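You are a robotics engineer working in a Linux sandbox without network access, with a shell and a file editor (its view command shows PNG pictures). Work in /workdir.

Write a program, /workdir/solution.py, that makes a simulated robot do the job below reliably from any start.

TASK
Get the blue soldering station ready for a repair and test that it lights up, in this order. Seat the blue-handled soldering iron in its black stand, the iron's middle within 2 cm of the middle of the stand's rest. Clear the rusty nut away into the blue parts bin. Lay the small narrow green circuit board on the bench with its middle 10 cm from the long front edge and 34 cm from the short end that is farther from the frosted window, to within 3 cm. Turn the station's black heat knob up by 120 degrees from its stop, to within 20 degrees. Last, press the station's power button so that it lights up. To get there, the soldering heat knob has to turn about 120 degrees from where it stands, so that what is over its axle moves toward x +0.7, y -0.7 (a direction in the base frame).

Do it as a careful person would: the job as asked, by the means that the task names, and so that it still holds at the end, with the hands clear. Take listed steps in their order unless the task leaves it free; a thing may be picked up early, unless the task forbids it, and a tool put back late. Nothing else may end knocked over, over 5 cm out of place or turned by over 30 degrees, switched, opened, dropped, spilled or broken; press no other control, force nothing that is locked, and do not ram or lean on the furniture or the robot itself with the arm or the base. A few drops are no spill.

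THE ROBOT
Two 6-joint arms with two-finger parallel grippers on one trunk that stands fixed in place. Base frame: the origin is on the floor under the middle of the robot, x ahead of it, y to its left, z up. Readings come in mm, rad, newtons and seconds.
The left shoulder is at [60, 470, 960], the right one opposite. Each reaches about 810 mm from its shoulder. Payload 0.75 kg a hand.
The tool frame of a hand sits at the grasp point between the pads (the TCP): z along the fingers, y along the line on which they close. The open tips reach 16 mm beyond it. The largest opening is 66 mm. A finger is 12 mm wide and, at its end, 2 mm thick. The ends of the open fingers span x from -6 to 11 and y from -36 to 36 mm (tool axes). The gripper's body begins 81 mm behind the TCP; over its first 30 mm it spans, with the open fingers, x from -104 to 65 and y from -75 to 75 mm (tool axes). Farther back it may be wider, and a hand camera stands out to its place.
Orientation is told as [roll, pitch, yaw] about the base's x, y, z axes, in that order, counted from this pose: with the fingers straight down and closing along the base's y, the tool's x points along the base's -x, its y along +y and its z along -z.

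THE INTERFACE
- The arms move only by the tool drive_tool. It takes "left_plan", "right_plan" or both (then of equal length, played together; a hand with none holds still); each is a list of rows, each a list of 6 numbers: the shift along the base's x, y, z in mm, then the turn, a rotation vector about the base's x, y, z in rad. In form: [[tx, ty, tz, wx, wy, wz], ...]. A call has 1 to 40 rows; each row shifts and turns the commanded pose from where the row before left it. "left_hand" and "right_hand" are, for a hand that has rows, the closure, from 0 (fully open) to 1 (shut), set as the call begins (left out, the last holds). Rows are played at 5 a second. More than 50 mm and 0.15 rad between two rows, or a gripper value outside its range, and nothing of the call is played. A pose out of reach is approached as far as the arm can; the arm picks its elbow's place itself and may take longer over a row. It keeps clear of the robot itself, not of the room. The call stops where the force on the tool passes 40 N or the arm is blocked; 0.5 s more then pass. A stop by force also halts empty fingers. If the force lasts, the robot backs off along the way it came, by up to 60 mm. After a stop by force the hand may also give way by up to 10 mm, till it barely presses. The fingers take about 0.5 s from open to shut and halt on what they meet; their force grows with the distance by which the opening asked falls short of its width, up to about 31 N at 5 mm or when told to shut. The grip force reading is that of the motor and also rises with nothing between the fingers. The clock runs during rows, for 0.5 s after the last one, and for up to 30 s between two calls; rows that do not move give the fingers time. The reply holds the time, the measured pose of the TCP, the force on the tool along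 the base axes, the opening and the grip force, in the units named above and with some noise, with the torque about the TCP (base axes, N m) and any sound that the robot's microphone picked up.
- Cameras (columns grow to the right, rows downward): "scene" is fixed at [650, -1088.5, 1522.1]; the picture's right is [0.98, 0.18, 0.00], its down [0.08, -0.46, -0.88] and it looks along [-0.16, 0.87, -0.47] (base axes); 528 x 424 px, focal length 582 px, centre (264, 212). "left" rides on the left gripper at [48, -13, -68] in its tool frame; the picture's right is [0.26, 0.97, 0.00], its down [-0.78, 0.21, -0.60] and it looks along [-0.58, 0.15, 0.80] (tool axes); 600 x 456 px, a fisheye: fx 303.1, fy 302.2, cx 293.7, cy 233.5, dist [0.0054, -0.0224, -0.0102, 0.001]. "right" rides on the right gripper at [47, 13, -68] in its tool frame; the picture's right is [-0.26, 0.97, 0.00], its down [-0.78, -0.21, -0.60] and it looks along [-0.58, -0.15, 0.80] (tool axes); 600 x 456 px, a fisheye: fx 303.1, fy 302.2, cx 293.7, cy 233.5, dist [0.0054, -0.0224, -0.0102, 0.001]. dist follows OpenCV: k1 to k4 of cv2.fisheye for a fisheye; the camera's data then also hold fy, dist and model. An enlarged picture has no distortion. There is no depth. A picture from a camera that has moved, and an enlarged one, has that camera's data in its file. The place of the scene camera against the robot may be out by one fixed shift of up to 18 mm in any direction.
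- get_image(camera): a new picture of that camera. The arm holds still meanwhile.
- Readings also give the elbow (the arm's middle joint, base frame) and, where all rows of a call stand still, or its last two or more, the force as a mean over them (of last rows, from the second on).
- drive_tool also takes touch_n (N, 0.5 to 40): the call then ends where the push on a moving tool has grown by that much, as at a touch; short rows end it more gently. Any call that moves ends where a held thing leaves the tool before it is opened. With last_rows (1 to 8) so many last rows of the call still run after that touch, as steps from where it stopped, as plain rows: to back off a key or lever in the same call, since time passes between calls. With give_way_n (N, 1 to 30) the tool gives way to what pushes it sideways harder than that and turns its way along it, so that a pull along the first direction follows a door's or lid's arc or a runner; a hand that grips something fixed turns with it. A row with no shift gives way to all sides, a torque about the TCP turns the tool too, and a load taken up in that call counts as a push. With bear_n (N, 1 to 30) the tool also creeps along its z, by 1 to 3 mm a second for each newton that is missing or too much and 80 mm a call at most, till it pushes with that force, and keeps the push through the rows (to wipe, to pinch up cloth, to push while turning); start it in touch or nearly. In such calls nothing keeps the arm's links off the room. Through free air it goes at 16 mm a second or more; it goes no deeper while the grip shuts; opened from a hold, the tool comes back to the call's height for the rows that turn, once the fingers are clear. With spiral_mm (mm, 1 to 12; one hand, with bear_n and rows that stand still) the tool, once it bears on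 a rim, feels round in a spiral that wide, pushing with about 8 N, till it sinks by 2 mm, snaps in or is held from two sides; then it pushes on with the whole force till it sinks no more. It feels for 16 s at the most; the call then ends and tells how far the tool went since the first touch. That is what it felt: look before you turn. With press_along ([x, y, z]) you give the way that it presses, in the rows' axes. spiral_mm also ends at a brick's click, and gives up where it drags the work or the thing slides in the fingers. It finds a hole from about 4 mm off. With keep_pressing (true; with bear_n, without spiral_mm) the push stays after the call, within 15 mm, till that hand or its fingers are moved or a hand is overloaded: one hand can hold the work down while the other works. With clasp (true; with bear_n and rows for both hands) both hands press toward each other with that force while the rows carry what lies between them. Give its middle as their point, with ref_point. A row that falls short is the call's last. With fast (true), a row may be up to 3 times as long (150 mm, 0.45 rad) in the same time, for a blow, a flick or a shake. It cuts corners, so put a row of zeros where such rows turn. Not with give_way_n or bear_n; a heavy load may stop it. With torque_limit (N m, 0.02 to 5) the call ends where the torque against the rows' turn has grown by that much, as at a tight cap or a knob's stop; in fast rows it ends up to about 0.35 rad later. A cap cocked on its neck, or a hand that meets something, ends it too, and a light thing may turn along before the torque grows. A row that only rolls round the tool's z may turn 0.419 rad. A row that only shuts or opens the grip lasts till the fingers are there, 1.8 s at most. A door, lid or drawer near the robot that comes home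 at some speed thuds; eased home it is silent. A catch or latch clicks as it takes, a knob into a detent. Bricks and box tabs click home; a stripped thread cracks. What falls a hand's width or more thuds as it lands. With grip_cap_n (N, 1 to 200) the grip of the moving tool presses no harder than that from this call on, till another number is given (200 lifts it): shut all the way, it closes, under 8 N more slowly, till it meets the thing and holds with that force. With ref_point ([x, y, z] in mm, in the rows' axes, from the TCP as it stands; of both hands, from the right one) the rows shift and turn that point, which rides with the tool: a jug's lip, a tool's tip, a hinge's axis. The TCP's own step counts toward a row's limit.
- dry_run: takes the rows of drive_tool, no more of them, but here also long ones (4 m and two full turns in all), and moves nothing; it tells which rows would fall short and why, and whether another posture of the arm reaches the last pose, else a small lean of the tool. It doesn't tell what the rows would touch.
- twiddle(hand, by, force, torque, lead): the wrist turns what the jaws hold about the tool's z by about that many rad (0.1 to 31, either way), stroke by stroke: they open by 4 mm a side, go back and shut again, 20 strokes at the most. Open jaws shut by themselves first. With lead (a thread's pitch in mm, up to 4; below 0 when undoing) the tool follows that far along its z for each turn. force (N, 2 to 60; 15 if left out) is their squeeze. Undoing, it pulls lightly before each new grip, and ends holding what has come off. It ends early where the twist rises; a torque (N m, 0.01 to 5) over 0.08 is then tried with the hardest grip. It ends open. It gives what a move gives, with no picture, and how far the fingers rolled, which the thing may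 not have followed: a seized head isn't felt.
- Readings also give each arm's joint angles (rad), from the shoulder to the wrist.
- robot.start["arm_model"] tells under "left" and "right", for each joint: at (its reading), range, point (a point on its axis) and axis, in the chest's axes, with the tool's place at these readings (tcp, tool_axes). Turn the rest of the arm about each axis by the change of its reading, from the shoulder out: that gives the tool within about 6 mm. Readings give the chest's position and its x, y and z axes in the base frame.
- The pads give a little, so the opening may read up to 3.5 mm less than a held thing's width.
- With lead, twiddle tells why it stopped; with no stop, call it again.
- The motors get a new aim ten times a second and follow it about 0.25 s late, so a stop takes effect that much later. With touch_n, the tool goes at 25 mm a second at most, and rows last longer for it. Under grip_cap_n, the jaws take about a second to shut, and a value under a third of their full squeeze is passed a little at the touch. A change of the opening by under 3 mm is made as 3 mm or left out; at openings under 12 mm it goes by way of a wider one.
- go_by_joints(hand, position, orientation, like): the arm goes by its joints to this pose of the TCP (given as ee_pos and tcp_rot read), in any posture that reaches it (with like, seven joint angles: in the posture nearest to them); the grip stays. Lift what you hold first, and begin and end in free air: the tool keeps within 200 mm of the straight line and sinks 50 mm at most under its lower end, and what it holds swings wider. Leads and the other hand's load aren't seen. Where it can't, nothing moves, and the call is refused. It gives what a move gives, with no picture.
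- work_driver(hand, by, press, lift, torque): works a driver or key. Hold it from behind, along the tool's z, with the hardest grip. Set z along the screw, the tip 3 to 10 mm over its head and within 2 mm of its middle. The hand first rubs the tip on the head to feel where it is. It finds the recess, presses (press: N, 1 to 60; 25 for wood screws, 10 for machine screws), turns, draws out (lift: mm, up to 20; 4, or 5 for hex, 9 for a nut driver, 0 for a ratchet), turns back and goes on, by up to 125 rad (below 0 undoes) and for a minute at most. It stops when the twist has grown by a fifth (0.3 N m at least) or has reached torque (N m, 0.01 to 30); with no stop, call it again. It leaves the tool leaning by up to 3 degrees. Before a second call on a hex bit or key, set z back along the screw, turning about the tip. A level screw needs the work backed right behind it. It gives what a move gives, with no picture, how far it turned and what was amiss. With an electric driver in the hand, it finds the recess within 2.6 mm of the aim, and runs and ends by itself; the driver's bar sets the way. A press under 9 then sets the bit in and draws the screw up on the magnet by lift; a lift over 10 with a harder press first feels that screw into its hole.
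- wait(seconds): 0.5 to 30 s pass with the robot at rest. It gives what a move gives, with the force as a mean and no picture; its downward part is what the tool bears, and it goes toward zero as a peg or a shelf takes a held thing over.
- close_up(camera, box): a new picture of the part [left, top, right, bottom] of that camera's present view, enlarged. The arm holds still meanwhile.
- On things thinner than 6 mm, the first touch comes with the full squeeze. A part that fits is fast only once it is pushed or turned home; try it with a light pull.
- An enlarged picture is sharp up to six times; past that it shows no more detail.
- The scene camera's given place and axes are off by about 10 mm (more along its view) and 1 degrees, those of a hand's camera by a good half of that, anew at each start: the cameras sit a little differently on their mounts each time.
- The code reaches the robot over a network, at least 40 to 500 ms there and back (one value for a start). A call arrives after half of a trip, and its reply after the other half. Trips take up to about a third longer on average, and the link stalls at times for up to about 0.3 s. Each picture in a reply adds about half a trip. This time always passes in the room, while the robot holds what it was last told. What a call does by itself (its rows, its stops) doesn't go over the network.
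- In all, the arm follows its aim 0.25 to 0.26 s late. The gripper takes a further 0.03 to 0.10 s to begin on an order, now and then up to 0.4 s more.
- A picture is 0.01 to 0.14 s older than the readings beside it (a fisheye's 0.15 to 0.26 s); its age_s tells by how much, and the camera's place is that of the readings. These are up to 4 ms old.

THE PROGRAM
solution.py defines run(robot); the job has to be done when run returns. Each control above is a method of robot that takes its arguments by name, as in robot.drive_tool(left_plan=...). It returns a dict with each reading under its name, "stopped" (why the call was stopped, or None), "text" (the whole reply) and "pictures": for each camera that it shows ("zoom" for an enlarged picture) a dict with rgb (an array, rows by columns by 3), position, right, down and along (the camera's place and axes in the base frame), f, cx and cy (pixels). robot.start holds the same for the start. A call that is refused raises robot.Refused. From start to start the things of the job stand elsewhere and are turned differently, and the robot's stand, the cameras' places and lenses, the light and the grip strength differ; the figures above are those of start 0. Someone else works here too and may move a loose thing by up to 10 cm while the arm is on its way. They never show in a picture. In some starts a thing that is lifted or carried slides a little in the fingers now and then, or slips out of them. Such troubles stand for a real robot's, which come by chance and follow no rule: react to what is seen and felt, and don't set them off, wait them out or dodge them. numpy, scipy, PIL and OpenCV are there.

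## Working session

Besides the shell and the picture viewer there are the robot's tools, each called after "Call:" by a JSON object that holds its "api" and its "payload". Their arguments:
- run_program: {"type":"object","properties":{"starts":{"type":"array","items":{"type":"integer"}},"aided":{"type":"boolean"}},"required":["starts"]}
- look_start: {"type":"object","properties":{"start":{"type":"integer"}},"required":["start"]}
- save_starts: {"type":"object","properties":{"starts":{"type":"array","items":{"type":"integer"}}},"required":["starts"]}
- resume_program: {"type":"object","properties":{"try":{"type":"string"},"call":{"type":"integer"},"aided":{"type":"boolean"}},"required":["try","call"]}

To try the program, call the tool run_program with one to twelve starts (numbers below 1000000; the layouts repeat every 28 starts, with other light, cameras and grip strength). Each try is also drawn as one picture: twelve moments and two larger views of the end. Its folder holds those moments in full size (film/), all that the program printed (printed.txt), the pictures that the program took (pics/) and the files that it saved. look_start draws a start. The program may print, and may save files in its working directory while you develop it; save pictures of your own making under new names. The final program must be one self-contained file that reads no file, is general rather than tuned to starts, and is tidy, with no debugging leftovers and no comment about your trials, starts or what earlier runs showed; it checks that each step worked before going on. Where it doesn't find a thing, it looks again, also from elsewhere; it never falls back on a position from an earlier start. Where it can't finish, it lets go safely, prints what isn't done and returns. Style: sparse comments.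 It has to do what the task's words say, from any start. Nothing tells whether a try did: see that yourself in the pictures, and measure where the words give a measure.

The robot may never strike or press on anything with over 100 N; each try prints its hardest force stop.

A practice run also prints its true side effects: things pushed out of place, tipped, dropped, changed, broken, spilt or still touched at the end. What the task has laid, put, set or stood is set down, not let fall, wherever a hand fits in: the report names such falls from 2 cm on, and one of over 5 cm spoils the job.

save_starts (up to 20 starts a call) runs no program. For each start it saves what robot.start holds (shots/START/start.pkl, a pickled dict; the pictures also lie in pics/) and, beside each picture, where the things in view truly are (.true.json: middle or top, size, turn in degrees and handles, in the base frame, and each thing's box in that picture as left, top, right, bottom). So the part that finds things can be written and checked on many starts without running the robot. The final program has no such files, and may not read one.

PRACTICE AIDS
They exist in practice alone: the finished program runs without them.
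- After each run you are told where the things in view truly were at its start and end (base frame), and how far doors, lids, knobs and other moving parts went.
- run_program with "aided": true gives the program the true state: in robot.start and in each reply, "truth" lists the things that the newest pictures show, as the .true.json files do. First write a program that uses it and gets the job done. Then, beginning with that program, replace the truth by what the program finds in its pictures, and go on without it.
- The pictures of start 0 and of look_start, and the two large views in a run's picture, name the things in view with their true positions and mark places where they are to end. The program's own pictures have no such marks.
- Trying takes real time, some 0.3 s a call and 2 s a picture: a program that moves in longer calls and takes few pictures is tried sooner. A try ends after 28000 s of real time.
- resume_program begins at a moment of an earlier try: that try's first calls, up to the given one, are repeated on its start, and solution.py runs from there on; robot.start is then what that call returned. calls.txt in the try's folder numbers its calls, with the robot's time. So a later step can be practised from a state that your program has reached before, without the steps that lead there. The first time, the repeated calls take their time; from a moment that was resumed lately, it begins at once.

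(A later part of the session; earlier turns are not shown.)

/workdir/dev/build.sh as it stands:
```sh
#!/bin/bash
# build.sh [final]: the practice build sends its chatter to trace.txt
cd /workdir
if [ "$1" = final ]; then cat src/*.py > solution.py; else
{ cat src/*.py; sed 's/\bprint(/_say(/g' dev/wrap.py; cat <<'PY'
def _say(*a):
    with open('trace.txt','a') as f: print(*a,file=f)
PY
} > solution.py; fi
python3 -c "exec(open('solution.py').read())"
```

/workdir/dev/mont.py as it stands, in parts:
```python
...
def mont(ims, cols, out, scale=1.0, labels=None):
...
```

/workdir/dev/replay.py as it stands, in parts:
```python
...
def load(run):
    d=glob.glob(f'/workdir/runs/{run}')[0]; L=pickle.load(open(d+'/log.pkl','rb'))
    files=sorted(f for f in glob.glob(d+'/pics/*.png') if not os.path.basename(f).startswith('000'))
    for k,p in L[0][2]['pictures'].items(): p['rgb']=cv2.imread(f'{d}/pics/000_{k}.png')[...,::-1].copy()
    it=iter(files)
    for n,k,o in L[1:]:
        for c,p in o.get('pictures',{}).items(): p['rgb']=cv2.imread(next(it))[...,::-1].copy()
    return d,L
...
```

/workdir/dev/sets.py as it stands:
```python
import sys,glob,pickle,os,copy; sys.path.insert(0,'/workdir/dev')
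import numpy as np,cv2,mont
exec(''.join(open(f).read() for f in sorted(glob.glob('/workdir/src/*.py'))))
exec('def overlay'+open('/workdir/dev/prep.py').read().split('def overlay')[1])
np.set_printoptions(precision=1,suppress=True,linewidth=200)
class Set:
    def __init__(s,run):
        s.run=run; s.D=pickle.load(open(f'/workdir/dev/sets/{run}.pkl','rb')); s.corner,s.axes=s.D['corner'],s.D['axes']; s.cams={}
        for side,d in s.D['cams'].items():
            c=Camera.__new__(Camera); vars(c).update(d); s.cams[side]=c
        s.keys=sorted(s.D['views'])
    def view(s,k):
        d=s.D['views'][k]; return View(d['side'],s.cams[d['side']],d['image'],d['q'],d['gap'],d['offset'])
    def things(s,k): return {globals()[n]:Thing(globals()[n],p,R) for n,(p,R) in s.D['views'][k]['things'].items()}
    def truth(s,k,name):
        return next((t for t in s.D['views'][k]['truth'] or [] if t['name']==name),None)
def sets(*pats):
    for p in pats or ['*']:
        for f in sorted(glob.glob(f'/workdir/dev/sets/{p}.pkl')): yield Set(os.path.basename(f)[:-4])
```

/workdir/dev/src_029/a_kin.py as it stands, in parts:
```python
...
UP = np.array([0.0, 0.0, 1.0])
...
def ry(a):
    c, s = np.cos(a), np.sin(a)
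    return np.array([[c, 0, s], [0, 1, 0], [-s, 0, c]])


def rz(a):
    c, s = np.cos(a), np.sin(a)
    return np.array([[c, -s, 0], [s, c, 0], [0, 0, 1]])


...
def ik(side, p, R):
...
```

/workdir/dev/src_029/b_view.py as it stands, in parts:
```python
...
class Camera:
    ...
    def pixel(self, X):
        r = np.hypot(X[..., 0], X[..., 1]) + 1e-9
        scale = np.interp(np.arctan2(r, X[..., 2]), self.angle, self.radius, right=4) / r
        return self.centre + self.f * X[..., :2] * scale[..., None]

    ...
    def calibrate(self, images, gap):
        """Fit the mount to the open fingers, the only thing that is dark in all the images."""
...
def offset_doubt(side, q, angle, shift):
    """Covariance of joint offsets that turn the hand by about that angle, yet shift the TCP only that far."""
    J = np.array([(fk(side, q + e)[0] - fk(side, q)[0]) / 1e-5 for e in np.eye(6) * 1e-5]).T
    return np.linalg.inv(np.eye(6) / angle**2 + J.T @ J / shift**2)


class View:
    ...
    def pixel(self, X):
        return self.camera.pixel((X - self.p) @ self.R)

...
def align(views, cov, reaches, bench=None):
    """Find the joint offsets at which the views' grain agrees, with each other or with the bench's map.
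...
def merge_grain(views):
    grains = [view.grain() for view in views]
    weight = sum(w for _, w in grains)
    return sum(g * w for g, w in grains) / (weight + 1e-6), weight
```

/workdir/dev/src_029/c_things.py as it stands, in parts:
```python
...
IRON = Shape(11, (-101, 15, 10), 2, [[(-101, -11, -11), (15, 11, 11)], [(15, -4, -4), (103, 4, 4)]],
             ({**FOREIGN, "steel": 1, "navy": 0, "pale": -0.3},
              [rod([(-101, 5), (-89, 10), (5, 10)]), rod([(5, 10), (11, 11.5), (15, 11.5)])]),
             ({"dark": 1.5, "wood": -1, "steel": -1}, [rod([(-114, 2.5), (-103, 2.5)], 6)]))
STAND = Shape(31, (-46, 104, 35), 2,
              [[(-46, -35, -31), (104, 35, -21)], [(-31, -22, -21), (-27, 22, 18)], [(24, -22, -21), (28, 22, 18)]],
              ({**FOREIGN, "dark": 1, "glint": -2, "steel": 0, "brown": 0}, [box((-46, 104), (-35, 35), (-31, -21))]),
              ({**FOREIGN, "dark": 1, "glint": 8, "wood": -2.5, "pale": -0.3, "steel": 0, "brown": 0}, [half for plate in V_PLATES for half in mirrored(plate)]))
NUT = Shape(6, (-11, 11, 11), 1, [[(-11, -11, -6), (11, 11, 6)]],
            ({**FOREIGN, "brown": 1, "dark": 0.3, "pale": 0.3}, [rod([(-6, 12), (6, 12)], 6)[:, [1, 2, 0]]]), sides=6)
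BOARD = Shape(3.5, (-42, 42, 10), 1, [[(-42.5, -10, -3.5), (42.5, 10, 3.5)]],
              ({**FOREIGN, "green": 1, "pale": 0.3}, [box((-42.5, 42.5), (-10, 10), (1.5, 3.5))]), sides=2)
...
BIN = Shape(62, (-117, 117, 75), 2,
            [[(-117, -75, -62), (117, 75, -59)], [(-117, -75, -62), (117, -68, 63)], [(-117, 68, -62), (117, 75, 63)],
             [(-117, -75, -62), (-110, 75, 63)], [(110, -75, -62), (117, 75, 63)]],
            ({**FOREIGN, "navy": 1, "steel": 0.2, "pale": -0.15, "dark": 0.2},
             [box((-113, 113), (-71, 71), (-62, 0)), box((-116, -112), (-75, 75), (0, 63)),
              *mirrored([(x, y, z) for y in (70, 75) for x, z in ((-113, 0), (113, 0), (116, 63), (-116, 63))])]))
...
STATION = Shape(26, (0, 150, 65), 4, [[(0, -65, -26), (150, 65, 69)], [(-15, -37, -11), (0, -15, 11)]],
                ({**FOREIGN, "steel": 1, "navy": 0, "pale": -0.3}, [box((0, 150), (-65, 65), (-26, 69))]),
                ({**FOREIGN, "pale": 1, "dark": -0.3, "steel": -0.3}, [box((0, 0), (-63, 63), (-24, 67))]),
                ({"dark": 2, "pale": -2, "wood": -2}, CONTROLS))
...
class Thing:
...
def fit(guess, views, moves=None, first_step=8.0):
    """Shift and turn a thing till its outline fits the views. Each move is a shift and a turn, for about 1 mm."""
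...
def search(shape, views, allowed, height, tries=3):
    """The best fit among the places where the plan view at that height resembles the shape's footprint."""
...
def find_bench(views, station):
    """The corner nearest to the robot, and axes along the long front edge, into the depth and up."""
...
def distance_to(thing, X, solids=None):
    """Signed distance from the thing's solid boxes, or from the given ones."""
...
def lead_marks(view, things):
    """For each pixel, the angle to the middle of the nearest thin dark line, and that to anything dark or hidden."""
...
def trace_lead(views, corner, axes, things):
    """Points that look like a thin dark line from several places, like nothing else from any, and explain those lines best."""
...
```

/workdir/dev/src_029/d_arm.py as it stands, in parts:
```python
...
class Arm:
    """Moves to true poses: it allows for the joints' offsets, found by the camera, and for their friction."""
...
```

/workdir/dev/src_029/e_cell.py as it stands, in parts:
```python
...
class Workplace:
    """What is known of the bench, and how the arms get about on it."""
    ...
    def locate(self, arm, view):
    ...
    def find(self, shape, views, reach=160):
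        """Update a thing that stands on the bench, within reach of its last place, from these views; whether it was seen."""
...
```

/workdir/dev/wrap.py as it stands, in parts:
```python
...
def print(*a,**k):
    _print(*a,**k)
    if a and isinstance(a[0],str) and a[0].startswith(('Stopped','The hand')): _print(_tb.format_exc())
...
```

View /workdir/dev/a.png

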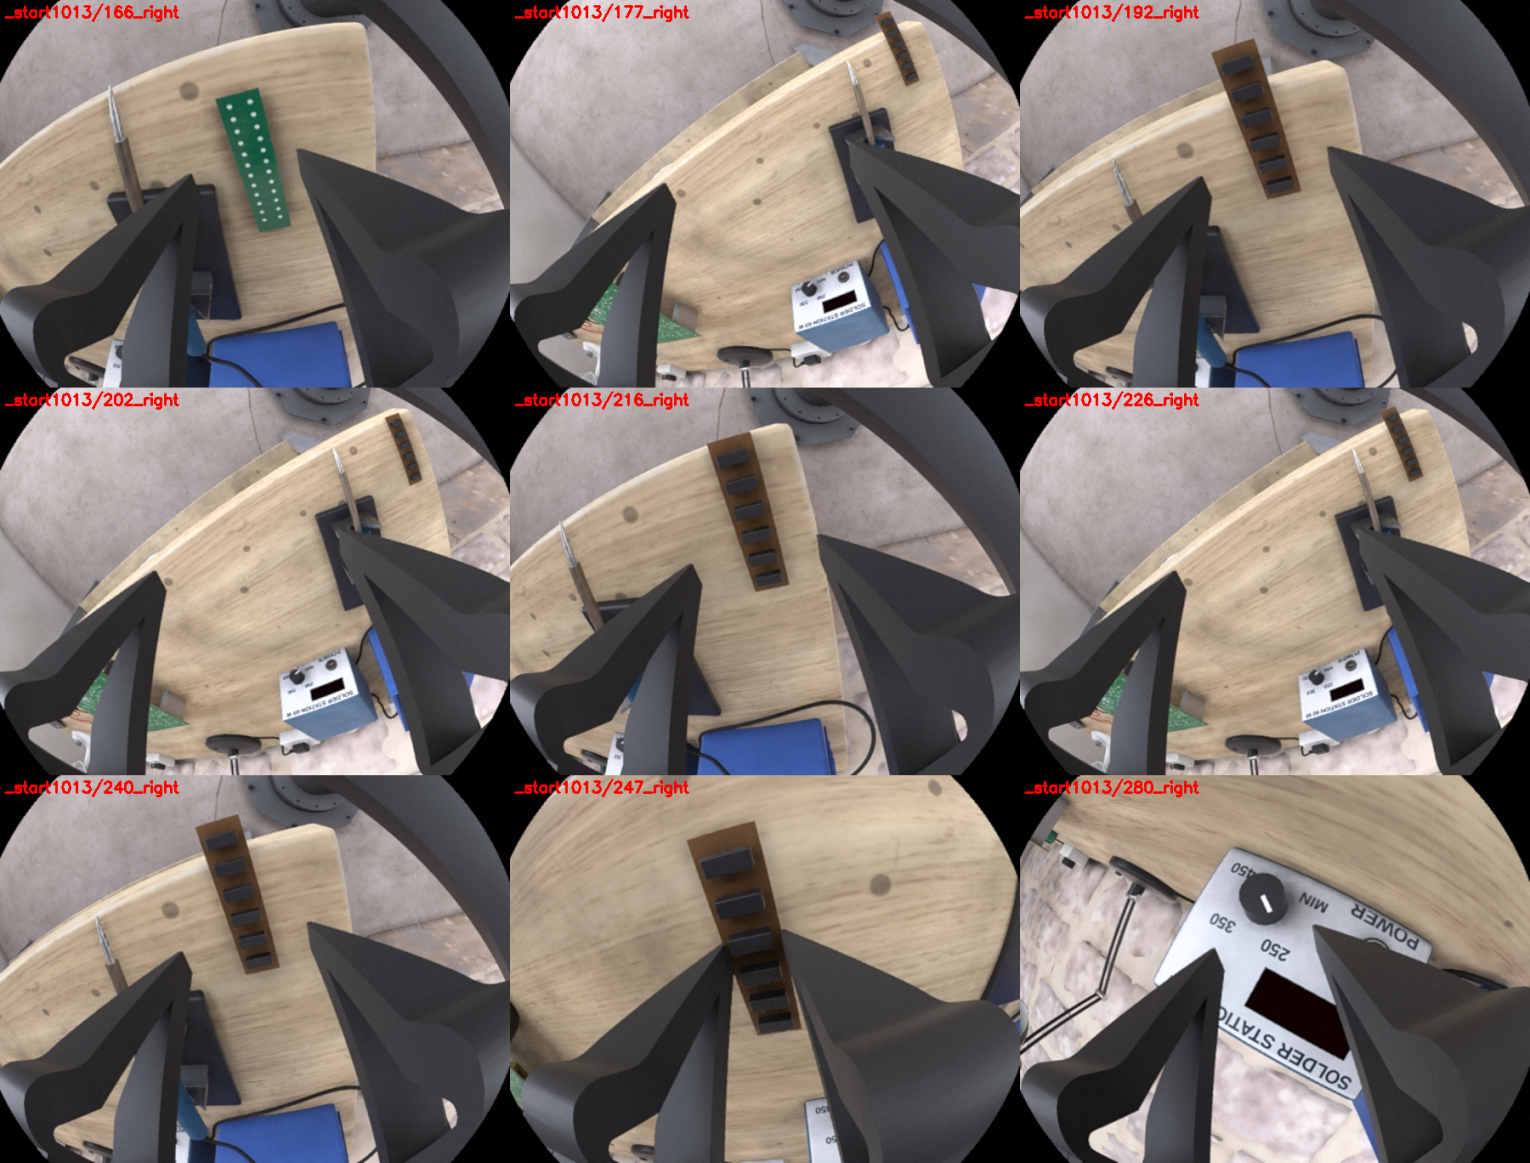

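```bash
cd /workdir && cp solution.py dev/final_030.py && dev/build.sh; cat dev/wrap.py | head -70; cat dev/p13.py
```

```text
# ===== practice wrapper (not part of the final program)
import pickle as _pk, time as _time, traceback as _tb
np.set_printoptions(precision=1, suppress=True, linewidth=200)
_WATCH=('soldering iron','iron stand','rusty nut','green circuit board')
class _Proxy:
    def __init__(s, robot): s.r=robot; s.start=robot.start; s.Refused=robot.Refused; s.log=[('start',{},s.strip(robot.start))]
    def strip(s,o):
        o=dict(o); o['pictures']={k:{a:b for a,b in p.items() if a!='rgb'} for k,p in o.get('pictures',{}).items()}; return o
    def __getattr__(s,name):
        def call(**k):
            try: o=getattr(s.r,name)(**k)
            except s.Refused as e:
                s.log.append((name,k,{'refused':str(e)})); print('REFUSED',name,e); raise
            s.log.append((name,k,s.strip(o)))
            if 'truth' in o and name=='get_image': print(len(s.log)-1,'TRUTH',*[f"{t['name'][-12:]} {t.get('centre') or t.get('top')} {t.get('yaw','')} {t.get('foot_top_z','')}" for t in o['truth'] if t['name'] in _WATCH])
            if o.get('stopped'): print(len(s.log)-1,'STOP',o['stopped'][:200],[o.get(h+'_force') for h in ('left','right')])
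            return o
        return call
_P=[None]
_print=print
def print(*a,**k):
    _print(*a,**k)
    if a and isinstance(a[0],str) and a[0].startswith(('Stopped','The hand')): _print(_tb.format_exc())
def _n(): return len(_P[0].log)-1
def _hook(cls,name,after,before=lambda *a,**k:None):
    f=getattr(cls,name)
    def g(*a,**k):
        b=before(*a,**k); r=f(*a,**k); after(r,b,*a,**k); return r
    setattr(cls,name,g)
_hook(Workplace,'locate',lambda r,b,s,arm,view:print(_n(),'locate',arm.side,r,'jump',arm.pose[0]-b[0],np.degrees(rotvec(arm.pose[1]@b[1].T))),lambda s,arm,view:arm.pose)
def _f(r,b,s,shape,*a):
    t=s.things.get(shape)
    print(_n(),'find',NAMES[shape],r,*(((t.p-s.corner)@s.axes,'yaw %.0f q %.2f seen %.2f'%(np.degrees(np.arctan2(t.R[1,0],t.R[0,0]))+45,t.quality,t.seen)+('' if t.shape is shape else ' FALLEN'),'moved',None if b is None else (t.p-b.p)@s.axes) if t else ()))
_hook(Workplace,'find',_f,lambda s,shape,*a:s.things.get(shape))
def _fo(r,b,s,path,*a,**k):
    print(_n(),'  move',s.side,len(path),'calls',_n()-b,'at',s.pose[0].round(),'err',s.pose[0]-fk(s.side,path[-1])[0],'F',np.round(_P[0].log[-1][2].get(s.side+'_force',0)),'gap %.1f'%s.gap,r or '')
_hook(Arm,'follow',_fo,lambda *a,**k:_n())
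_hook(Arm,'set_gap',lambda r,b,s,gap,**k:print(_n(),'  gap',gap,'->',s.gap,s.squeeze))
def _st(r,b,s,arm,*poses,**k): pass
def _way(name):
    def a(w,b,s,*x,**k):
        if w and not _depth: print(_n(),name,'cost %.1f gap %d'%(w.cost,w.gap),'z',w.R[:,2]@s.axes*10,'x',w.R[:,0]@s.axes*10)
    f=getattr(Job,name)
    def g(s,*x,**k):
        _depth.append(1)
        try: w=f(s,*x,**k)
        finally: _depth.pop()
        a(w,None,s); return w
    setattr(Job,name,g)
_depth=[]
for _name in [n for n in vars(Job) if n.endswith('_way')]: _way(_name)
_hook(Job,'iron_offset',lambda r,b,s,*a:print(_n(),'iron_offset',(s.things[IRON].p-s.things[STAND].p)@s.things[STAND].R,'strayed %.0f'%s.strayed(s.things[STAND]),s.things.get(IRON) and ('q %.2f'%s.things[IRON].quality,'dir',s.things[IRON].R[:,0]@s.things[STAND].R*10)))
_hook(Workplace,'check_load',lambda r,b,s,arm,view:print(_n(),'load',NAMES[b.shape.kind],'was',b.p,'now',arm.load.p,'turn',np.degrees(rotvec(arm.load.R@b.R.T)),'q %.2f'%arm.load.quality,'KEPT' if arm.load is b else ''),lambda s,arm,view:arm.load)
_hook(Job,'pointer',lambda r,b,s,*a:print(_n(),'pointer',r and np.degrees(r)))
_hook(Job,'lit',lambda r,b,s,*a:print(_n(),'lit',r))
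_run=run
def run(robot):
    p=_P[0]=_Proxy(robot); t=_time.time()
    try: _run(p)
    except Exception: print(_tb.format_exc())
    print('calls',len(p.log),'real',round(_time.time()-t),'cpu',round(_time.process_time()))
    _pk.dump(p.log,open('log.pkl','wb'))
_hook(Job,'shows_nut',lambda r,b,s,*a:print(_n(),'shows_nut',r))
for _name in ('make_room','seat_iron','bin_nut','lay_board','turn_knob','switch_on','review','slide','hunt','set_down','move_aside','free_lead','stow','scan','uncover_board'):
    _hook(Job if hasattr(Job,_name) else Workplace,_name,lambda *a,**k:None,lambda *a,_name=_name,**k:print(_n(),'#####',_name,*[NAMES[x] for x in a if isinstance(x,Shape)]))
_hook(Job,'snared',lambda r,b,s,arm:print(_n(),'snared',r,'near %.0f gate %.1f'%(s.near_lead(arm.load.held_by(*arm.pose)),s.snare(*arm.pose,arm.gap+10))))
_hook(Job,'stays',lambda r,b,s,*a:print(_n(),'stays',r))
exec(open('/workdir/dev/sets.py').read())
exec('def plan'+open('/workdir/dev/lead1.py').read().split('def plan')[1].split('if __name__')[0])
S=Set(sys.argv[1]); k=int(sys.argv[2])
kk=[x for x in S.keys if x<=k][-6:]; V=[S.view(x) for x in kk]; T=S.things(kk[-1])
X=trace_lead(V,S.corner,S.axes,list(T.values()))
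ims=[]
for v in V:
    line,blocked=lead_marks(v,list(T.values()))
    im=np.ascontiguousarray(v.image[...,::-1]).copy()
    im[blocked*200>3.5]=(im[blocked*200>3.5]*0.5+np.array([0,60,0])).astype(np.uint8)
    im[line*200<1.0]=(0,0,255)
    for p in v.pixel(X[::2]): cv2.circle(im,tuple(map(int,p)),1,(0,255,255),-1)
    ims.append(im)
mont.mont(ims,3,'/workdir/dev/a.png',1.0,kk)
B=(X-S.corner)@S.axes
print(B[(B[:,0]<50)].round()[::4].tolist())
```

Call:
{"api": "run_program", "payload": {"starts": [1013,1041,1020,1021,1023,1025,1027,1028,1029,1030,1032,1034], "aided": true}}

```text
start 1013: the program ran to its end; ended at 543 s after 226 calls; force stops 0; side effects: none; picture: runs/031_start1013/film.png
truly, at the start (base frame, mm): soldering iron middle [533.0, -244.0, 911.0], turned -45.0 degrees; iron stand top [394.0, -109.0, 931.0], turned -55.0 degrees; rusty nut middle [449.0, 27.0, 906.0], turned -42.0 degrees; salvage bin middle [566.0, 113.0, 962.0], turned 135.0 degrees; green circuit board middle [317.0, -91.0, 903.0], turned 45.0 degrees; soldering heat knob middle [635.0, -109.0, 926.0], turned to 0.0 degrees (shut 0.0, open 240.0); soldering station power button middle [597.0, -62.0, 926.0], slid to -0.0 (shut 0.0, open 2.0); soldering iron stand middle [419.0, -92.0, 924.0], turned -55.0 degrees; soldering iron lead middle [430.0, -53.0, 908.0]
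truly, at the end (base frame, mm): soldering iron middle [386.0, -114.0, 936.0], turned -146.0 degrees; iron stand top [394.0, -109.0, 931.0], turned -55.0 degrees; rusty nut middle [600.0, 74.0, 910.0], turned -86.0 degrees; salvage bin middle [566.0, 113.0, 963.0], turned 135.0 degrees; green circuit board middle [535.0, -261.0, 903.0], turned 45.0 degrees; soldering heat knob middle [633.0, -109.0, 926.0], turned to 119.7 degrees (shut 0.0, open 240.0); soldering station power button middle [595.0, -63.0, 926.0], slid to -0.0 (shut 0.0, open 2.0); soldering iron stand middle [419.0, -92.0, 924.0], turned -55.0 degrees
truly, parts that move: soldering heat knob turns from 0 (shut) to 240 (open) degrees: 0 at the start, 0 to 119.7 on the way, 119.7 at the end; soldering station power button slides from 0 (shut) to 2 (open) mm: -0 at the start, -0 to 1.5 on the way, -0 at the end; left test bench drawer slides from 0 (shut) to 415 (open) mm: 0 at the start, 0 to 0 on the way, 0 at the end

start 1041: the program ran to its end; ended at 524 s after 225 calls; force stops 1, the hardest at 40 N; side effects: none; picture: runs/031_start1041/film.png
truly, at the start (base frame, mm): soldering iron middle [533.0, -244.0, 911.0], turned -45.0 degrees; iron stand top [394.0, -109.0, 931.0], turned -55.0 degrees; rusty nut middle [449.0, 27.0, 906.0], turned -42.0 degrees; salvage bin middle [566.0, 113.0, 962.0], turned 135.0 degrees; green circuit board middle [317.0, -91.0, 903.0], turned 45.0 degrees; soldering heat knob middle [635.0, -109.0, 926.0], turned to 0.0 degrees (shut 0.0, open 240.0); soldering station power button middle [597.0, -62.0, 926.0], slid to -0.0 (shut 0.0, open 2.0); soldering iron stand middle [419.0, -92.0, 924.0], turned -55.0 degrees;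 soldering iron lead middle [430.0, -53.0, 908.0]
truly, at the end (base frame, mm): soldering iron middle [386.0, -116.0, 936.0], turned -144.0 degrees; iron stand top [394.0, -109.0, 931.0], turned -55.0 degrees; rusty nut middle [599.0, 77.0, 910.0], turned -78.0 degrees; salvage bin middle [566.0, 113.0, 963.0], turned 135.0 degrees; green circuit board middle [534.0, -260.0, 903.0], turned 45.0 degrees; soldering heat knob middle [637.0, -110.0, 926.0], turned to 118.0 degrees (shut 0.0, open 240.0); soldering station power button middle [598.0, -64.0, 926.0], slid to -0.0 (shut 0.0, open 2.0); soldering iron stand middle [419.0, -92.0, 924.0], turned -55.0 degrees
truly, parts that move: soldering heat knob turns from 0 (shut) to 240 (open) degrees: 0 at the start, 0 to 118 on the way, 118 at the end; soldering station power button slides from 0 (shut) to 2 (open) mm: -0 at the start, -0 to 1.5 on the way, -0 at the end; left test bench drawer slides from 0 (shut) to 415 (open) mm: 0 at the start, 0 to 0 on the way, 0 at the end

start 1020: the program ran to its end; ended at 559 s after 251 calls; force stops 1, the hardest at 40 N; side effects: none; picture: runs/031_start1020/film.png
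truly, at the start (base frame, mm): soldering iron middle [626.0, -374.0, 911.0], turned -44.0 degrees; iron stand top [529.0, -154.0, 931.0], turned -39.0 degrees; rusty nut middle [422.0, -21.0, 906.0], turned 1.0 degrees; salvage bin middle [607.0, 135.0, 962.0], turned 142.0 degrees; green circuit board middle [361.0, -60.0, 903.0], turned 45.0 degrees; soldering heat knob middle [706.0, -108.0, 926.0], turned to 0.0 degrees (shut 0.0, open 240.0); soldering station power button middle [668.0, -62.0, 926.0], slid to -0.0 (shut 0.0, open 2.0)
truly, at the end (base frame, mm): soldering iron middle [522.0, -162.0, 944.0], turned -130.0 degrees; iron stand top [526.0, -158.0, 931.0], turned -38.0 degrees; rusty nut middle [638.0, 110.0, 910.0], turned -39.0 degrees; salvage bin middle [606.0, 132.0, 963.0], turned 141.0 degrees; green circuit board middle [608.0, -259.0, 903.0], turned 45.0 degrees; soldering heat knob middle [709.0, -108.0, 926.0], turned to 114.3 degrees (shut 0.0, open 240.0); soldering station power button middle [670.0, -62.0, 926.0], slid to -0.0 (shut 0.0, open 2.0); soldering iron stand middle [545.0, -135.0, 924.0], turned -38.0 degrees; soldering iron lead middle [568.0, -98.0, 924.0]
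truly, parts that move: soldering heat knob turns from 0 (shut) to 240 (open) degrees: 0 at the start, 0 to 114.3 on the way, 114.3 at the end; soldering station power button slides from 0 (shut) to 2 (open) mm: -0 at the start, -0 to 1.5 on the way, -0 at the end; left test bench drawer slides from 0 (shut) to 415 (open) mm: 0 at the start, 0 to 0 on the way, 0 at the end

start 1021: the program ran to its end; ended at 652 s after 240 calls; force stops 0; side effects: none; picture: runs/031_start1021/film.png
truly, at the start (base frame, mm): soldering iron middle [585.0, -314.0, 911.0], turned -45.0 degrees; iron stand top [513.0, -73.0, 931.0], turned 11.0 degrees; rusty nut middle [299.0, -26.0, 906.0], turned 44.0 degrees; salvage bin middle [601.0, 148.0, 962.0], turned 135.0 degrees; green circuit board middle [407.0, 16.0, 903.0], turned 45.0 degrees; soldering heat knob middle [671.0, -73.0, 926.0], turned to 0.0 degrees (shut 0.0, open 240.0); soldering station power button middle [632.0, -27.0, 926.0], slid to -0.0 (shut 0.0, open 2.0); soldering iron lead middle [493.0, -115.0, 907.0]; soldering iron stand middle [507.0, -43.0, 924.0], turned 11.0 degrees
truly, at the end (base frame, mm): soldering iron middle [519.0, -84.0, 937.0], turned -75.0 degrees; iron stand top [515.0, -72.0, 931.0], turned 11.0 degrees; rusty nut middle [635.0, 118.0, 910.0], turned -13.0 degrees; salvage bin middle [601.0, 148.0, 963.0], turned 135.0 degrees; green circuit board middle [571.0, -225.0, 903.0], turned 44.0 degrees; soldering heat knob middle [669.0, -72.0, 926.0], turned to 117.8 degrees (shut 0.0, open 240.0); soldering station power button middle [631.0, -25.0, 926.0], slid to -0.0 (shut 0.0, open 2.0)
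truly, parts that move: soldering heat knob turns from 0 (shut) to 240 (open) degrees: 0 at the start, 0 to 117.8 on the way, 117.8 at the end; soldering station power button slides from 0 (shut) to 2 (open) mm: -0 at the start, -0 to 1.5 on the way, -0 at the end; left test bench drawer slides from 0 (shut) to 415 (open) mm: 0 at the start, 0 to 0 on the way, 0 at the end

start 1023: the program ran to its end; ended at 591 s after 253 calls; force stops 0; side effects: none; picture: runs/031_start1023/film.png
truly, at the start (base frame, mm): soldering iron middle [507.0, -387.0, 911.0], turned -45.0 degrees; iron stand top [401.0, -183.0, 931.0], turned -132.0 degrees; rusty nut middle [409.0, -100.0, 906.0], turned 125.0 degrees; salvage bin middle [566.0, 42.0, 962.0], turned 135.0 degrees; green circuit board middle [359.0, -98.0, 903.0], turned 45.0 degrees; soldering heat knob middle [635.0, -179.0, 926.0], turned to 0.0 degrees (shut 0.0, open 240.0); soldering station power button middle [597.0, -133.0, 926.0], slid to -0.0 (shut 0.0, open 2.0); soldering iron stand middle [424.0, -203.0, 924.0], turned -132.0 degrees; soldering iron lead middle [427.0, -207.0, 907.0]
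truly, at the end (base frame, mm): soldering iron middle [412.0, -188.0, 936.0], turned -40.0 degrees; iron stand top [406.0, -184.0, 931.0], turned -133.0 degrees; rusty nut middle [598.0, 15.0, 910.0], turned 136.0 degrees; salvage bin middle [566.0, 42.0, 963.0], turned 135.0 degrees; green circuit board middle [537.0, -328.0, 903.0], turned 44.0 degrees; soldering heat knob middle [634.0, -178.0, 926.0], turned to 117.9 degrees (shut 0.0, open 240.0); soldering station power button middle [596.0, -132.0, 926.0], slid to -0.0 (shut 0.0, open 2.0); soldering iron stand middle [428.0, -205.0, 924.0], turned -133.0 degrees; soldering iron lead middle [408.0, -163.0, 920.0]
truly, parts that move: soldering heat knob turns from 0 (shut) to 240 (open) degrees: 0 at the start, 0 to 117.9 on the way, 117.9 at the end; soldering station power button slides from 0 (shut) to 2 (open) mm: -0 at the start, -0 to 1.5 on the way, -0 at the end; left test bench drawer slides from 0 (shut) to 415 (open) mm: 0 at the start, 0 to 0 on the way, 0 at the end

start 1025: the program ran to its end; ended at 577 s after 256 calls; force stops 0; side effects: none; picture: runs/031_start1025/film.png
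truly, at the start (base frame, mm): soldering iron middle [482.0, -383.0, 911.0], turned -44.0 degrees; iron stand top [490.0, -150.0, 931.0], turned 102.0 degrees; rusty nut middle [407.0, -13.0, 906.0], turned -51.0 degrees; salvage bin middle [566.0, 42.0, 962.0], turned 135.0 degrees; green circuit board middle [338.0, -132.0, 903.0], turned 45.0 degrees; soldering heat knob middle [635.0, -179.0, 926.0], turned to 0.0 degrees (shut 0.0, open 240.0); soldering station power button middle [597.0, -133.0, 926.0], slid to -0.0 (shut 0.0, open 2.0); soldering iron lead middle [407.0, -139.0, 904.0]; soldering iron stand middle [460.0, -156.0, 924.0], turned 102.0 degrees
truly, at the end (base frame, mm): soldering iron middle [489.0, -177.0, 937.0], turned -4.0 degrees; iron stand top [478.0, -178.0, 931.0], turned 83.0 degrees; rusty nut middle [602.0, 11.0, 910.0], turned 36.0 degrees; salvage bin middle [566.0, 42.0, 963.0], turned 135.0 degrees; green circuit board middle [537.0, -329.0, 903.0], turned 45.0 degrees; soldering heat knob middle [635.0, -179.0, 926.0], turned to 119.0 degrees (shut 0.0, open 240.0); soldering station power button middle [597.0, -132.0, 926.0], slid to -0.0 (shut 0.0, open 2.0); soldering iron stand middle [448.0, -174.0, 924.0], turned 83.0 degrees; soldering iron lead middle [397.0, -82.0, 908.0]
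truly, parts that move: soldering heat knob turns from 0 (shut) to 240 (open) degrees: 0 at the start, 0 to 119 on the way, 119 at the end; soldering station power button slides from 0 (shut) to 2 (open) mm: -0 at the start, -0 to 1.5 on the way, -0 at the end; left test bench drawer slides from 0 (shut) to 415 (open) mm: 0 at the start, 0 to 0 on the way, 0 at the end

start 1027: the program ran to its end; ended at 592 s after 255 calls; force stops 2, the hardest at 40 N; side effects: none; picture: runs/031_start1027/film.png
truly, at the start (base frame, mm): soldering iron middle [576.0, -301.0, 911.0], turned -44.0 degrees; iron stand top [487.0, -20.0, 931.0], turned -106.0 degrees; rusty nut middle [388.0, 44.0, 906.0], turned 20.0 degrees; salvage bin middle [600.0, 188.0, 962.0], turned 135.0 degrees; green circuit board middle [329.0, -47.0, 903.0], turned 45.0 degrees; soldering heat knob middle [671.0, -73.0, 926.0], turned to 0.0 degrees (shut 0.0, open 240.0); soldering station power button middle [632.0, -27.0, 926.0], slid to -0.0 (shut 0.0, open 2.0); soldering iron lead middle [465.0, -92.0, 906.0]; soldering iron stand middle [516.0, -28.0, 924.0], turned -106.0 degrees
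truly, at the end (base frame, mm): soldering iron middle [495.0, -17.0, 940.0], turned -8.0 degrees; iron stand top [491.0, -20.0, 931.0], turned -106.0 degrees; rusty nut middle [633.0, 160.0, 910.0], turned -11.0 degrees; salvage bin middle [600.0, 188.0, 963.0], turned 135.0 degrees; green circuit board middle [571.0, -223.0, 903.0], turned 15.0 degrees; soldering heat knob middle [669.0, -74.0, 926.0], turned to 118.3 degrees (shut 0.0, open 240.0); soldering station power button middle [631.0, -27.0, 926.0], slid to -0.0 (shut 0.0, open 2.0)
truly, parts that move: soldering heat knob turns from 0 (shut) to 240 (open) degrees: 0 at the start, 0 to 118.3 on the way, 118.3 at the end; soldering station power button slides from 0 (shut) to 2 (open) mm: -0 at the start, -0 to 0.6 on the way, -0 at the end; left test bench drawer slides from 0 (shut) to 415 (open) mm: 0 at the start, 0 to 0 on the way, 0 at the end

start 1028: the program ran to its end; ended at 624 s after 273 calls; force stops 0; side effects: none; picture: runs/031_start1028/film.png
truly, at the start (base frame, mm): soldering iron middle [509.0, -286.0, 911.0], turned -45.0 degrees; iron stand top [452.0, -35.0, 931.0], turned 135.0 degrees; rusty nut middle [429.0, 45.0, 906.0], turned -124.0 degrees; salvage bin middle [566.0, 113.0, 962.0], turned 135.0 degrees; green circuit board middle [285.0, -60.0, 903.0], turned 45.0 degrees; soldering heat knob middle [635.0, -108.0, 926.0], turned to 0.0 degrees (shut 0.0, open 240.0); soldering station power button middle [597.0, -62.0, 926.0], slid to -0.0 (shut 0.0, open 2.0); soldering iron lead middle [473.0, -145.0, 908.0]
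truly, at the end (base frame, mm): soldering iron middle [423.0, -66.0, 936.0], turned -116.0 degrees; iron stand top [427.0, -59.0, 931.0], turned 154.0 degrees; rusty nut middle [605.0, 109.0, 910.0], turned -137.0 degrees; salvage bin middle [574.0, 130.0, 963.0], turned 134.0 degrees; green circuit board middle [538.0, -256.0, 903.0], turned 45.0 degrees; soldering heat knob middle [636.0, -109.0, 926.0], turned to 117.3 degrees (shut 0.0, open 240.0); soldering station power button middle [598.0, -63.0, 926.0], slid to -0.0 (shut 0.0, open 2.0); soldering iron stand middle [413.0, -85.0, 924.0], turned 154.0 degrees; soldering iron lead middle [478.0, -45.0, 946.0]
truly, parts that move: soldering heat knob turns from 0 (shut) to 240 (open) degrees: 0 at the start, 0 to 117.3 on the way, 117.3 at the end; soldering station power button slides from 0 (shut) to 2 (open) mm: -0 at the start, -0 to 1.5 on the way, -0 at the end; left test bench drawer slides from 0 (shut) to 415 (open) mm: 0 at the start, 0 to 0 on the way, 0 at the end

start 1029: the program ran to its end; ended at 677 s after 252 calls; force stops 1, the hardest at 40 N; side effects: none; picture: runs/031_start1029/film.png
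truly, at the start (base frame, mm): soldering iron middle [693.0, -233.0, 911.0], turned -45.0 degrees; iron stand top [480.0, -96.0, 931.0], turned 112.0 degrees; rusty nut middle [379.0, -4.0, 906.0], turned 140.0 degrees; salvage bin middle [566.0, 113.0, 962.0], turned 135.0 degrees; green circuit board middle [326.0, -97.0, 903.0], turned 45.0 degrees; soldering heat knob middle [635.0, -109.0, 926.0], turned to 0.0 degrees (shut 0.0, open 240.0); soldering station power button middle [597.0, -62.0, 926.0], slid to -0.0 (shut 0.0, open 2.0); soldering iron stand middle [453.0, -108.0, 924.0], turned 112.0 degrees; soldering iron lead middle [506.0, -94.0, 911.0]
truly, at the end (base frame, mm): soldering iron middle [478.0, -120.0, 936.0], turned 3.0 degrees; iron stand top [465.0, -122.0, 931.0], turned 92.0 degrees; rusty nut middle [600.0, 80.0, 910.0], turned 167.0 degrees; salvage bin middle [566.0, 113.0, 963.0], turned 135.0 degrees; green circuit board middle [539.0, -258.0, 903.0], turned 45.0 degrees; soldering heat knob middle [635.0, -108.0, 926.0], turned to 118.7 degrees (shut 0.0, open 240.0); soldering station power button middle [597.0, -62.0, 926.0], slid to -0.0 (shut 0.0, open 2.0); soldering iron lead middle [440.0, -126.0, 931.0]; soldering iron stand middle [435.0, -123.0, 924.0], turned 92.0 degrees
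truly, parts that move: soldering heat knob turns from 0 (shut) to 240 (open) degrees: 0 at the start, 0 to 118.7 on the way, 118.7 at the end; soldering station power button slides from 0 (shut) to 2 (open) mm: -0 at the start, -0 to 1.2 on the way, -0 at the end

start 1030: the program ran to its end; ended at 565 s after 241 calls; force stops 0; side effects: none; picture: runs/031_start1030/film.png
truly, at the start (base frame, mm): soldering iron middle [570.0, -350.0, 911.0], turned -45.0 degrees; iron stand top [434.0, -191.0, 931.0], turned 94.0 degrees; rusty nut middle [373.0, -74.0, 906.0], turned -35.0 degrees; salvage bin middle [537.0, 54.0, 962.0], turned 143.0 degrees; green circuit board middle [287.0, -158.0, 903.0], turned 45.0 degrees; soldering heat knob middle [635.0, -179.0, 926.0], turned to 0.0 degrees (shut 0.0, open 240.0); soldering station power button middle [597.0, -133.0, 926.0], slid to -0.0 (shut 0.0, open 2.0); soldering iron stand middle [404.0, -193.0, 924.0], turned 94.0 degrees; soldering iron lead middle [487.0, -129.0, 960.0]
truly, at the end (base frame, mm): soldering iron middle [447.0, -189.0, 936.0], turned 5.0 degrees; iron stand top [435.0, -190.0, 931.0], turned 94.0 degrees; rusty nut middle [571.0, 19.0, 910.0], turned -34.0 degrees; salvage bin middle [537.0, 54.0, 963.0], turned 143.0 degrees; green circuit board middle [535.0, -326.0, 903.0], turned 46.0 degrees; soldering heat knob middle [635.0, -179.0, 926.0], turned to 116.1 degrees (shut 0.0, open 240.0); soldering station power button middle [597.0, -132.0, 926.0], slid to -0.0 (shut 0.0, open 2.0); soldering iron stand middle [405.0, -193.0, 924.0], turned 94.0 degrees; soldering iron lead middle [446.0, -150.0, 937.0]
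truly, parts that move: soldering heat knob turns from 0 (shut) to 240 (open) degrees: 0 at the start, 0 to 116.1 on the way, 116.1 at the end; soldering station power button slides from 0 (shut) to 2 (open) mm: -0 at the start, -0 to 0.6 on the way, -0 at the end; left test bench drawer slides from 0 (shut) to 415 (open) mm: 0 at the start, 0 to 0 on the way, 0 at the end

start 1032: the program ran to its end; ended at 556 s after 222 calls; force stops 0; side effects: none; picture: runs/031_start1032/film.png
truly, at the start (base frame, mm): soldering iron middle [558.0, -200.0, 911.0], turned -44.0 degrees; iron stand top [338.0, -164.0, 931.0], turned -126.0 degrees; rusty nut middle [423.0, -30.0, 906.0], turned -12.0 degrees; salvage bin middle [566.0, 113.0, 962.0], turned 135.0 degrees; green circuit board middle [285.0, -55.0, 903.0], turned 45.0 degrees; soldering heat knob middle [635.0, -109.0, 926.0], turned to 0.0 degrees (shut 0.0, open 240.0); soldering station power button middle [597.0, -62.0, 926.0], slid to -0.0 (shut 0.0, open 2.0); soldering iron stand middle [363.0, -182.0, 924.0], turned -126.0 degrees; soldering iron lead middle [485.0, -17.0, 956.0]
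truly, at the end (base frame, mm): soldering iron middle [347.0, -171.0, 939.0], turned -38.0 degrees; iron stand top [342.0, -165.0, 931.0], turned -126.0 degrees; rusty nut middle [595.0, 86.0, 910.0], turned -73.0 degrees; salvage bin middle [566.0, 113.0, 963.0], turned 135.0 degrees; green circuit board middle [537.0, -256.0, 903.0], turned 45.0 degrees; soldering heat knob middle [633.0, -109.0, 926.0], turned to 119.3 degrees (shut 0.0, open 240.0); soldering station power button middle [595.0, -62.0, 926.0], slid to -0.0 (shut 0.0, open 2.0); soldering iron stand middle [366.0, -183.0, 924.0], turned -126.0 degrees
truly, parts that move: soldering heat knob turns from 0 (shut) to 240 (open) degrees: 0 at the start, 0 to 119.4 on the way, 119.3 at the end; soldering station power button slides from 0 (shut) to 2 (open) mm: -0 at the start, -0 to 1.1 on the way, -0 at the end

start 1034: the program ran to its end; ended at 468 s after 195 calls; force stops 0; side effects: none; picture: runs/031_start1034/film.png
truly, at the start (base frame, mm): soldering iron middle [572.0, -284.0, 911.0], turned -44.0 degrees; iron stand top [449.0, -166.0, 931.0], turned -45.0 degrees; rusty nut middle [457.0, -40.0, 906.0], turned -91.0 degrees; salvage bin middle [572.0, 73.0, 962.0], turned -41.0 degrees; green circuit board middle [399.0, -101.0, 903.0], turned 45.0 degrees; soldering heat knob middle [671.0, -144.0, 926.0], turned to 0.0 degrees (shut 0.0, open 240.0); soldering station power button middle [632.0, -98.0, 926.0], slid to -0.0 (shut 0.0, open 2.0); soldering iron stand middle [470.0, -145.0, 924.0], turned -45.0 degrees; soldering iron lead middle [506.0, -77.0, 955.0]
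truly, at the end (base frame, mm): soldering iron middle [441.0, -176.0, 936.0], turned -134.0 degrees; iron stand top [449.0, -166.0, 931.0], turned -45.0 degrees; rusty nut middle [607.0, 52.0, 914.0], turned 144.0 degrees; salvage bin middle [572.0, 73.0, 963.0], turned -41.0 degrees; green circuit board middle [574.0, -293.0, 903.0], turned 45.0 degrees; soldering heat knob middle [670.0, -145.0, 926.0], turned to 119.8 degrees (shut 0.0, open 240.0); soldering station power button middle [632.0, -98.0, 926.0], slid to -0.0 (shut 0.0, open 2.0); soldering iron stand middle [470.0, -145.0, 924.0], turned -45.0 degrees
truly, parts that move: soldering heat knob turns from 0 (shut) to 240 (open) degrees: 0 at the start, 0 to 119.8 on the way, 119.8 at the end; soldering station power button slides from 0 (shut) to 2 (open) mm: -0 at the start, -0 to 1.5 on the way, -0 at the end; left test bench drawer slides from 0 (shut) to 415 (open) mm: 0 at the start, 0 to 0 on the way, 0 at the end
```

```bash
cd /workdir; cat runs/030_start1013/pics/166_right.json; echo; cat runs/030_start1013/pics/000_right.json; echo; ls shots | head -3; ls runs/031_start1013; sed -n 1,40p dev/collect.py
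```

```text
{"position": [264.5, -132.3, 1029.9], "right": [-0.5258, 0.8498, -0.039], "down": [0.6766, 0.4456, 0.5863], "along": [0.5156, 0.2818, -0.8092], "f": 303.1, "cx": 293.7, "cy": 233.5, "fy": 302.2, "dist": [0.0054, -0.0224, -0.0102, 0.001], "model": "fisheye", "age_s": 0.202}
{"position": [246.8, -184.5, 1280.5], "right": [0.2556, 0.9667, -0.0096], "down": [0.7791, -0.2002, 0.5942], "along": [0.5725, -0.1594, -0.8043], "f": 303.1, "cx": 293.7, "cy": 233.5, "fy": 302.2, "dist": [0.0054, -0.0224, -0.0102, 0.001], "model": "fisheye", "age_s": 0.224}
0
1
10
calls.txt
film
film.png
log.pkl
pics
printed.txt
solution.py
trace.txt
"""collect.py RUN... : stores light copies of the views of runs, with the believed things and the truth, in dev/sets/RUN.pkl"""
import sys,os,pickle,glob; sys.path.insert(0,'/workdir/dev')
import numpy as np
from replay import replay
def one(run):
    out=f'/workdir/dev/sets/{run}.pkl'
    if os.path.exists(out): return
    try: N,job,views,snaps,L=replay(run)
    except Exception as e: print(run,'failed',repr(e)); return
    names={v:k for k,v in N.items() if isinstance(v,N['Shape'])}
    D=dict(corner=job.corner,axes=job.axes,cams={a.side:dict(vars(a.camera)) for a in (job.left,job.right)},views={})
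    for k,v in views.items():
        th=snaps[max(k,min(i for i in snaps if len(snaps[i][0])>1))][0] if k in snaps else {}
        D['views'][k]=dict(side=v.side,image=v.image,q=v.q,gap=v.gap,offset=v.offset,things={names[s]:(t.p,t.R) for s,t in th.items()},truth=L[k][2].get('truth'))
    pickle.dump(D,open(out,'wb')); print(run,len(views))
if __name__=='__main__':
    os.makedirs('/workdir/dev/sets',exist_ok=True)
    runs=[os.path.basename(d) for a in sys.argv[1:] for d in glob.glob('/workdir/runs/'+a)]
    for r in runs: one(r)
```

```bash
cd /workdir && cat > dev/blind.py <<'E'
"""blind.py RUN LOGGED_RUN last gap-overrides : rebuilds the right camera's views of an unlogged run"""
exec(open('/workdir/dev/sets.py').read())
import json
def rebuild(run,logged,last,gaps={}):
    st=pickle.load(open(f'/workdir/runs/{logged}/log.pkl','rb'))[0][2]
    st['pictures']['right']['rgb']=np.zeros((456,600,3))
    class Rb: start=st
    W=Workplace.__new__(Workplace); arm=W.right=Arm(Rb,'right'); cp,cR=arm.camera.p.copy(),arm.camera.R.copy()
    W.things,W.home,W.lead,W.loose={},None,None,[BIN,STAND,IRON,NUT,BOARD]
    shots={}
    for f in sorted(glob.glob(f'/workdir/runs/{run}/pics/*_right.json'))[1:]:
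        k=int(f[-14:-11]); j=json.load(open(f))
        if k>last: break
        A=Rotation.from_matrix(np.c_[j['right'],j['down'],j['along']]).as_matrix(); R=A@cR.T
        shots[k]=(cv2.imread(f[:-4]+'png')[...,::-1].copy(),ik('right',np.array(j['position'])-R@cp,R),gaps.get(k,66))
    ks=sorted(shots); first=[shots[k] for k in ks[:5]]
    arm.calibrate(first); V=[arm.view(s) for s in first]; n=5
    station=search(STATION,V[:1],lambda X:True,95)
    align(V,np.kron(np.ones((n,n)),offset_doubt('right',first[-1][1],0.05,3))+np.eye(6*n)*0.004**2,(25,8,4))
    station=fit(station,V); W.corner,W.axes=find_bench(V,station); W.things[STATION]=station; W.grain=merge_grain(V)
    arm.offset,arm.doubt,arm.checked_at=V[-1].offset,np.eye(6)*0.003**2,first[-1][1]
    for s in W.loose: W.find(s,V)
    views=dict(zip(ks,V))
    return W,arm,shots,views
if __name__=='__main__':
    W,arm,shots,views=rebuild('030_start1013','031_start1013',240,{166:44,192:44,216:44,240:44})
    scans=[(103,115),(152,163),(177,188),(202,213),(226,237)]
    out={}
    for a,b in scans:
        V=[]
        for k in sorted(shots):
            if a<=k<=b:
                v=arm.view(shots[k]); ok=W.locate(arm,v); V.append(v)
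        if a==103:
            del W.things[IRON]; W.home=None
            st=W.things[STAND]; 
            for sgn in (1,-1):
                lying=st.R@rz(np.pi*(sgn<0))
                if (lying[:,0]@W.axes[:,1])<0: W.things[IRON]=Thing(IRON,st.p+lying@[10,0,5],lying@ry(0.1))
            W.home=st
        if a>=152: W.things.pop(NUT,None); W.loose=[s for s in W.loose if s is not NUT]
        print([W.find(s,V) for s in W.loose])
        T=list(W.things.values()); X=trace_lead(V,W.corner,W.axes,T)
        bd=W.things[BOARD]; print(a,len(V),'board',(bd.p-W.corner)@W.axes,bd.shape is BOARD,'near',distance_to(bd,X*[1,1,0]+bd.p[2]*UP).min())
        B=(X-W.corner)@W.axes; print(B[np.linalg.norm((X-bd.p)[:,:2],axis=1)<70].round()[::3].tolist())
        out[a]=(V,X,T)
    pickle.dump({a:([(v.image,v.q,v.gap,v.offset) for v in V],[(t.p,t.R,[k for k,s in globals().items() if s is t.shape and k.isupper()][0]) for t in T]) for a,(V,X,T) in out.items()}|{'W':(W.corner,W.axes,dict(vars(arm.camera)))},open('/tmp/b1013.pkl','wb'))
    V,X,T=out[152]; ims=[]
    for v in V:
        line,blocked=lead_marks(v,T); im=np.ascontiguousarray(v.image[...,::-1]).copy()
        im[line*200<1.0]=(0,0,255)
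        for p in v.pixel(X[::2]): cv2.circle(im,tuple(map(int,p)),1,(0,255,255),-1)
        ims.append(im)
    mont.mont(ims,3,'/workdir/dev/a.png',0.9)
E
python3 dev/blind.py 2>&1 | cut -c1-700
```

```text
[True, True, True, True, True]
103 6 board [65.9 64.7  3.5] True near 108.59144462870007
[]
[True, True, True, True]
152 6 board [65.9 64.7  3.5] True near 108.94628267068703
[]
[True, True, True, True]
177 6 board [45.3 16.   3.5] False near -3.5
[[43.0, -8.0, -7.0], [46.0, -6.0, -13.0], [45.0, -5.0, 14.0], [45.0, 2.0, 12.0], [46.0, 4.0, 12.0], [47.0, 15.0, 12.0], [47.0, 22.0, 11.0], [46.0, 32.0, 11.0], [47.0, 45.0, 10.0], [44.0, -7.0, -2.0], [47.0, 36.0, 11.0], [44.0, -6.0, 6.0], [47.0, 40.0, 11.0]]
[True, True, True, False]
202 6 board [45.3 16.   3.5] False near 3.799659493764347
[[29.0, 10.0, 4.0], [29.0, 11.0, 6.0], [29.0, 36.0, 5.0], [31.0, 15.0, 10.0], [29.0, 51.0, 5.0], [29.0, 39.0, 5.0], [28.0, 29.0, 5.0], [29.0, 19.0, 7.0], [30.0, 59.0, 5.0], [29.0, 44.0, 5.0], [28.0, 33.0, 5.0], [28.0, 23.0, 5.0], [31.0, 67.0, 6.0]]
[True, True, True, True]
226 6 board [51.5 22.6  3.5] False near -3.5
[[48.0, -6.0, -7.0], [52.0, 14.0, 13.0], [52.0, 13.0, 13.0], [52.0, 22.0, 12.0], [52.0, 27.0, 11.0], [52.0, 35.0, 11.0], [53.0, 45.0, 11.0], [53.0, 51.0, 11.0], [49.0, -6.0, -9.0], [49.0, -6.0, -11.0], [50.0, -5.0, -14.0], [50.0, -5.0, -16.0], [51.0, -5.0, -19.0], [51.0, -5.0, -21.0], [51.0, -4.0, -24.0]]
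```

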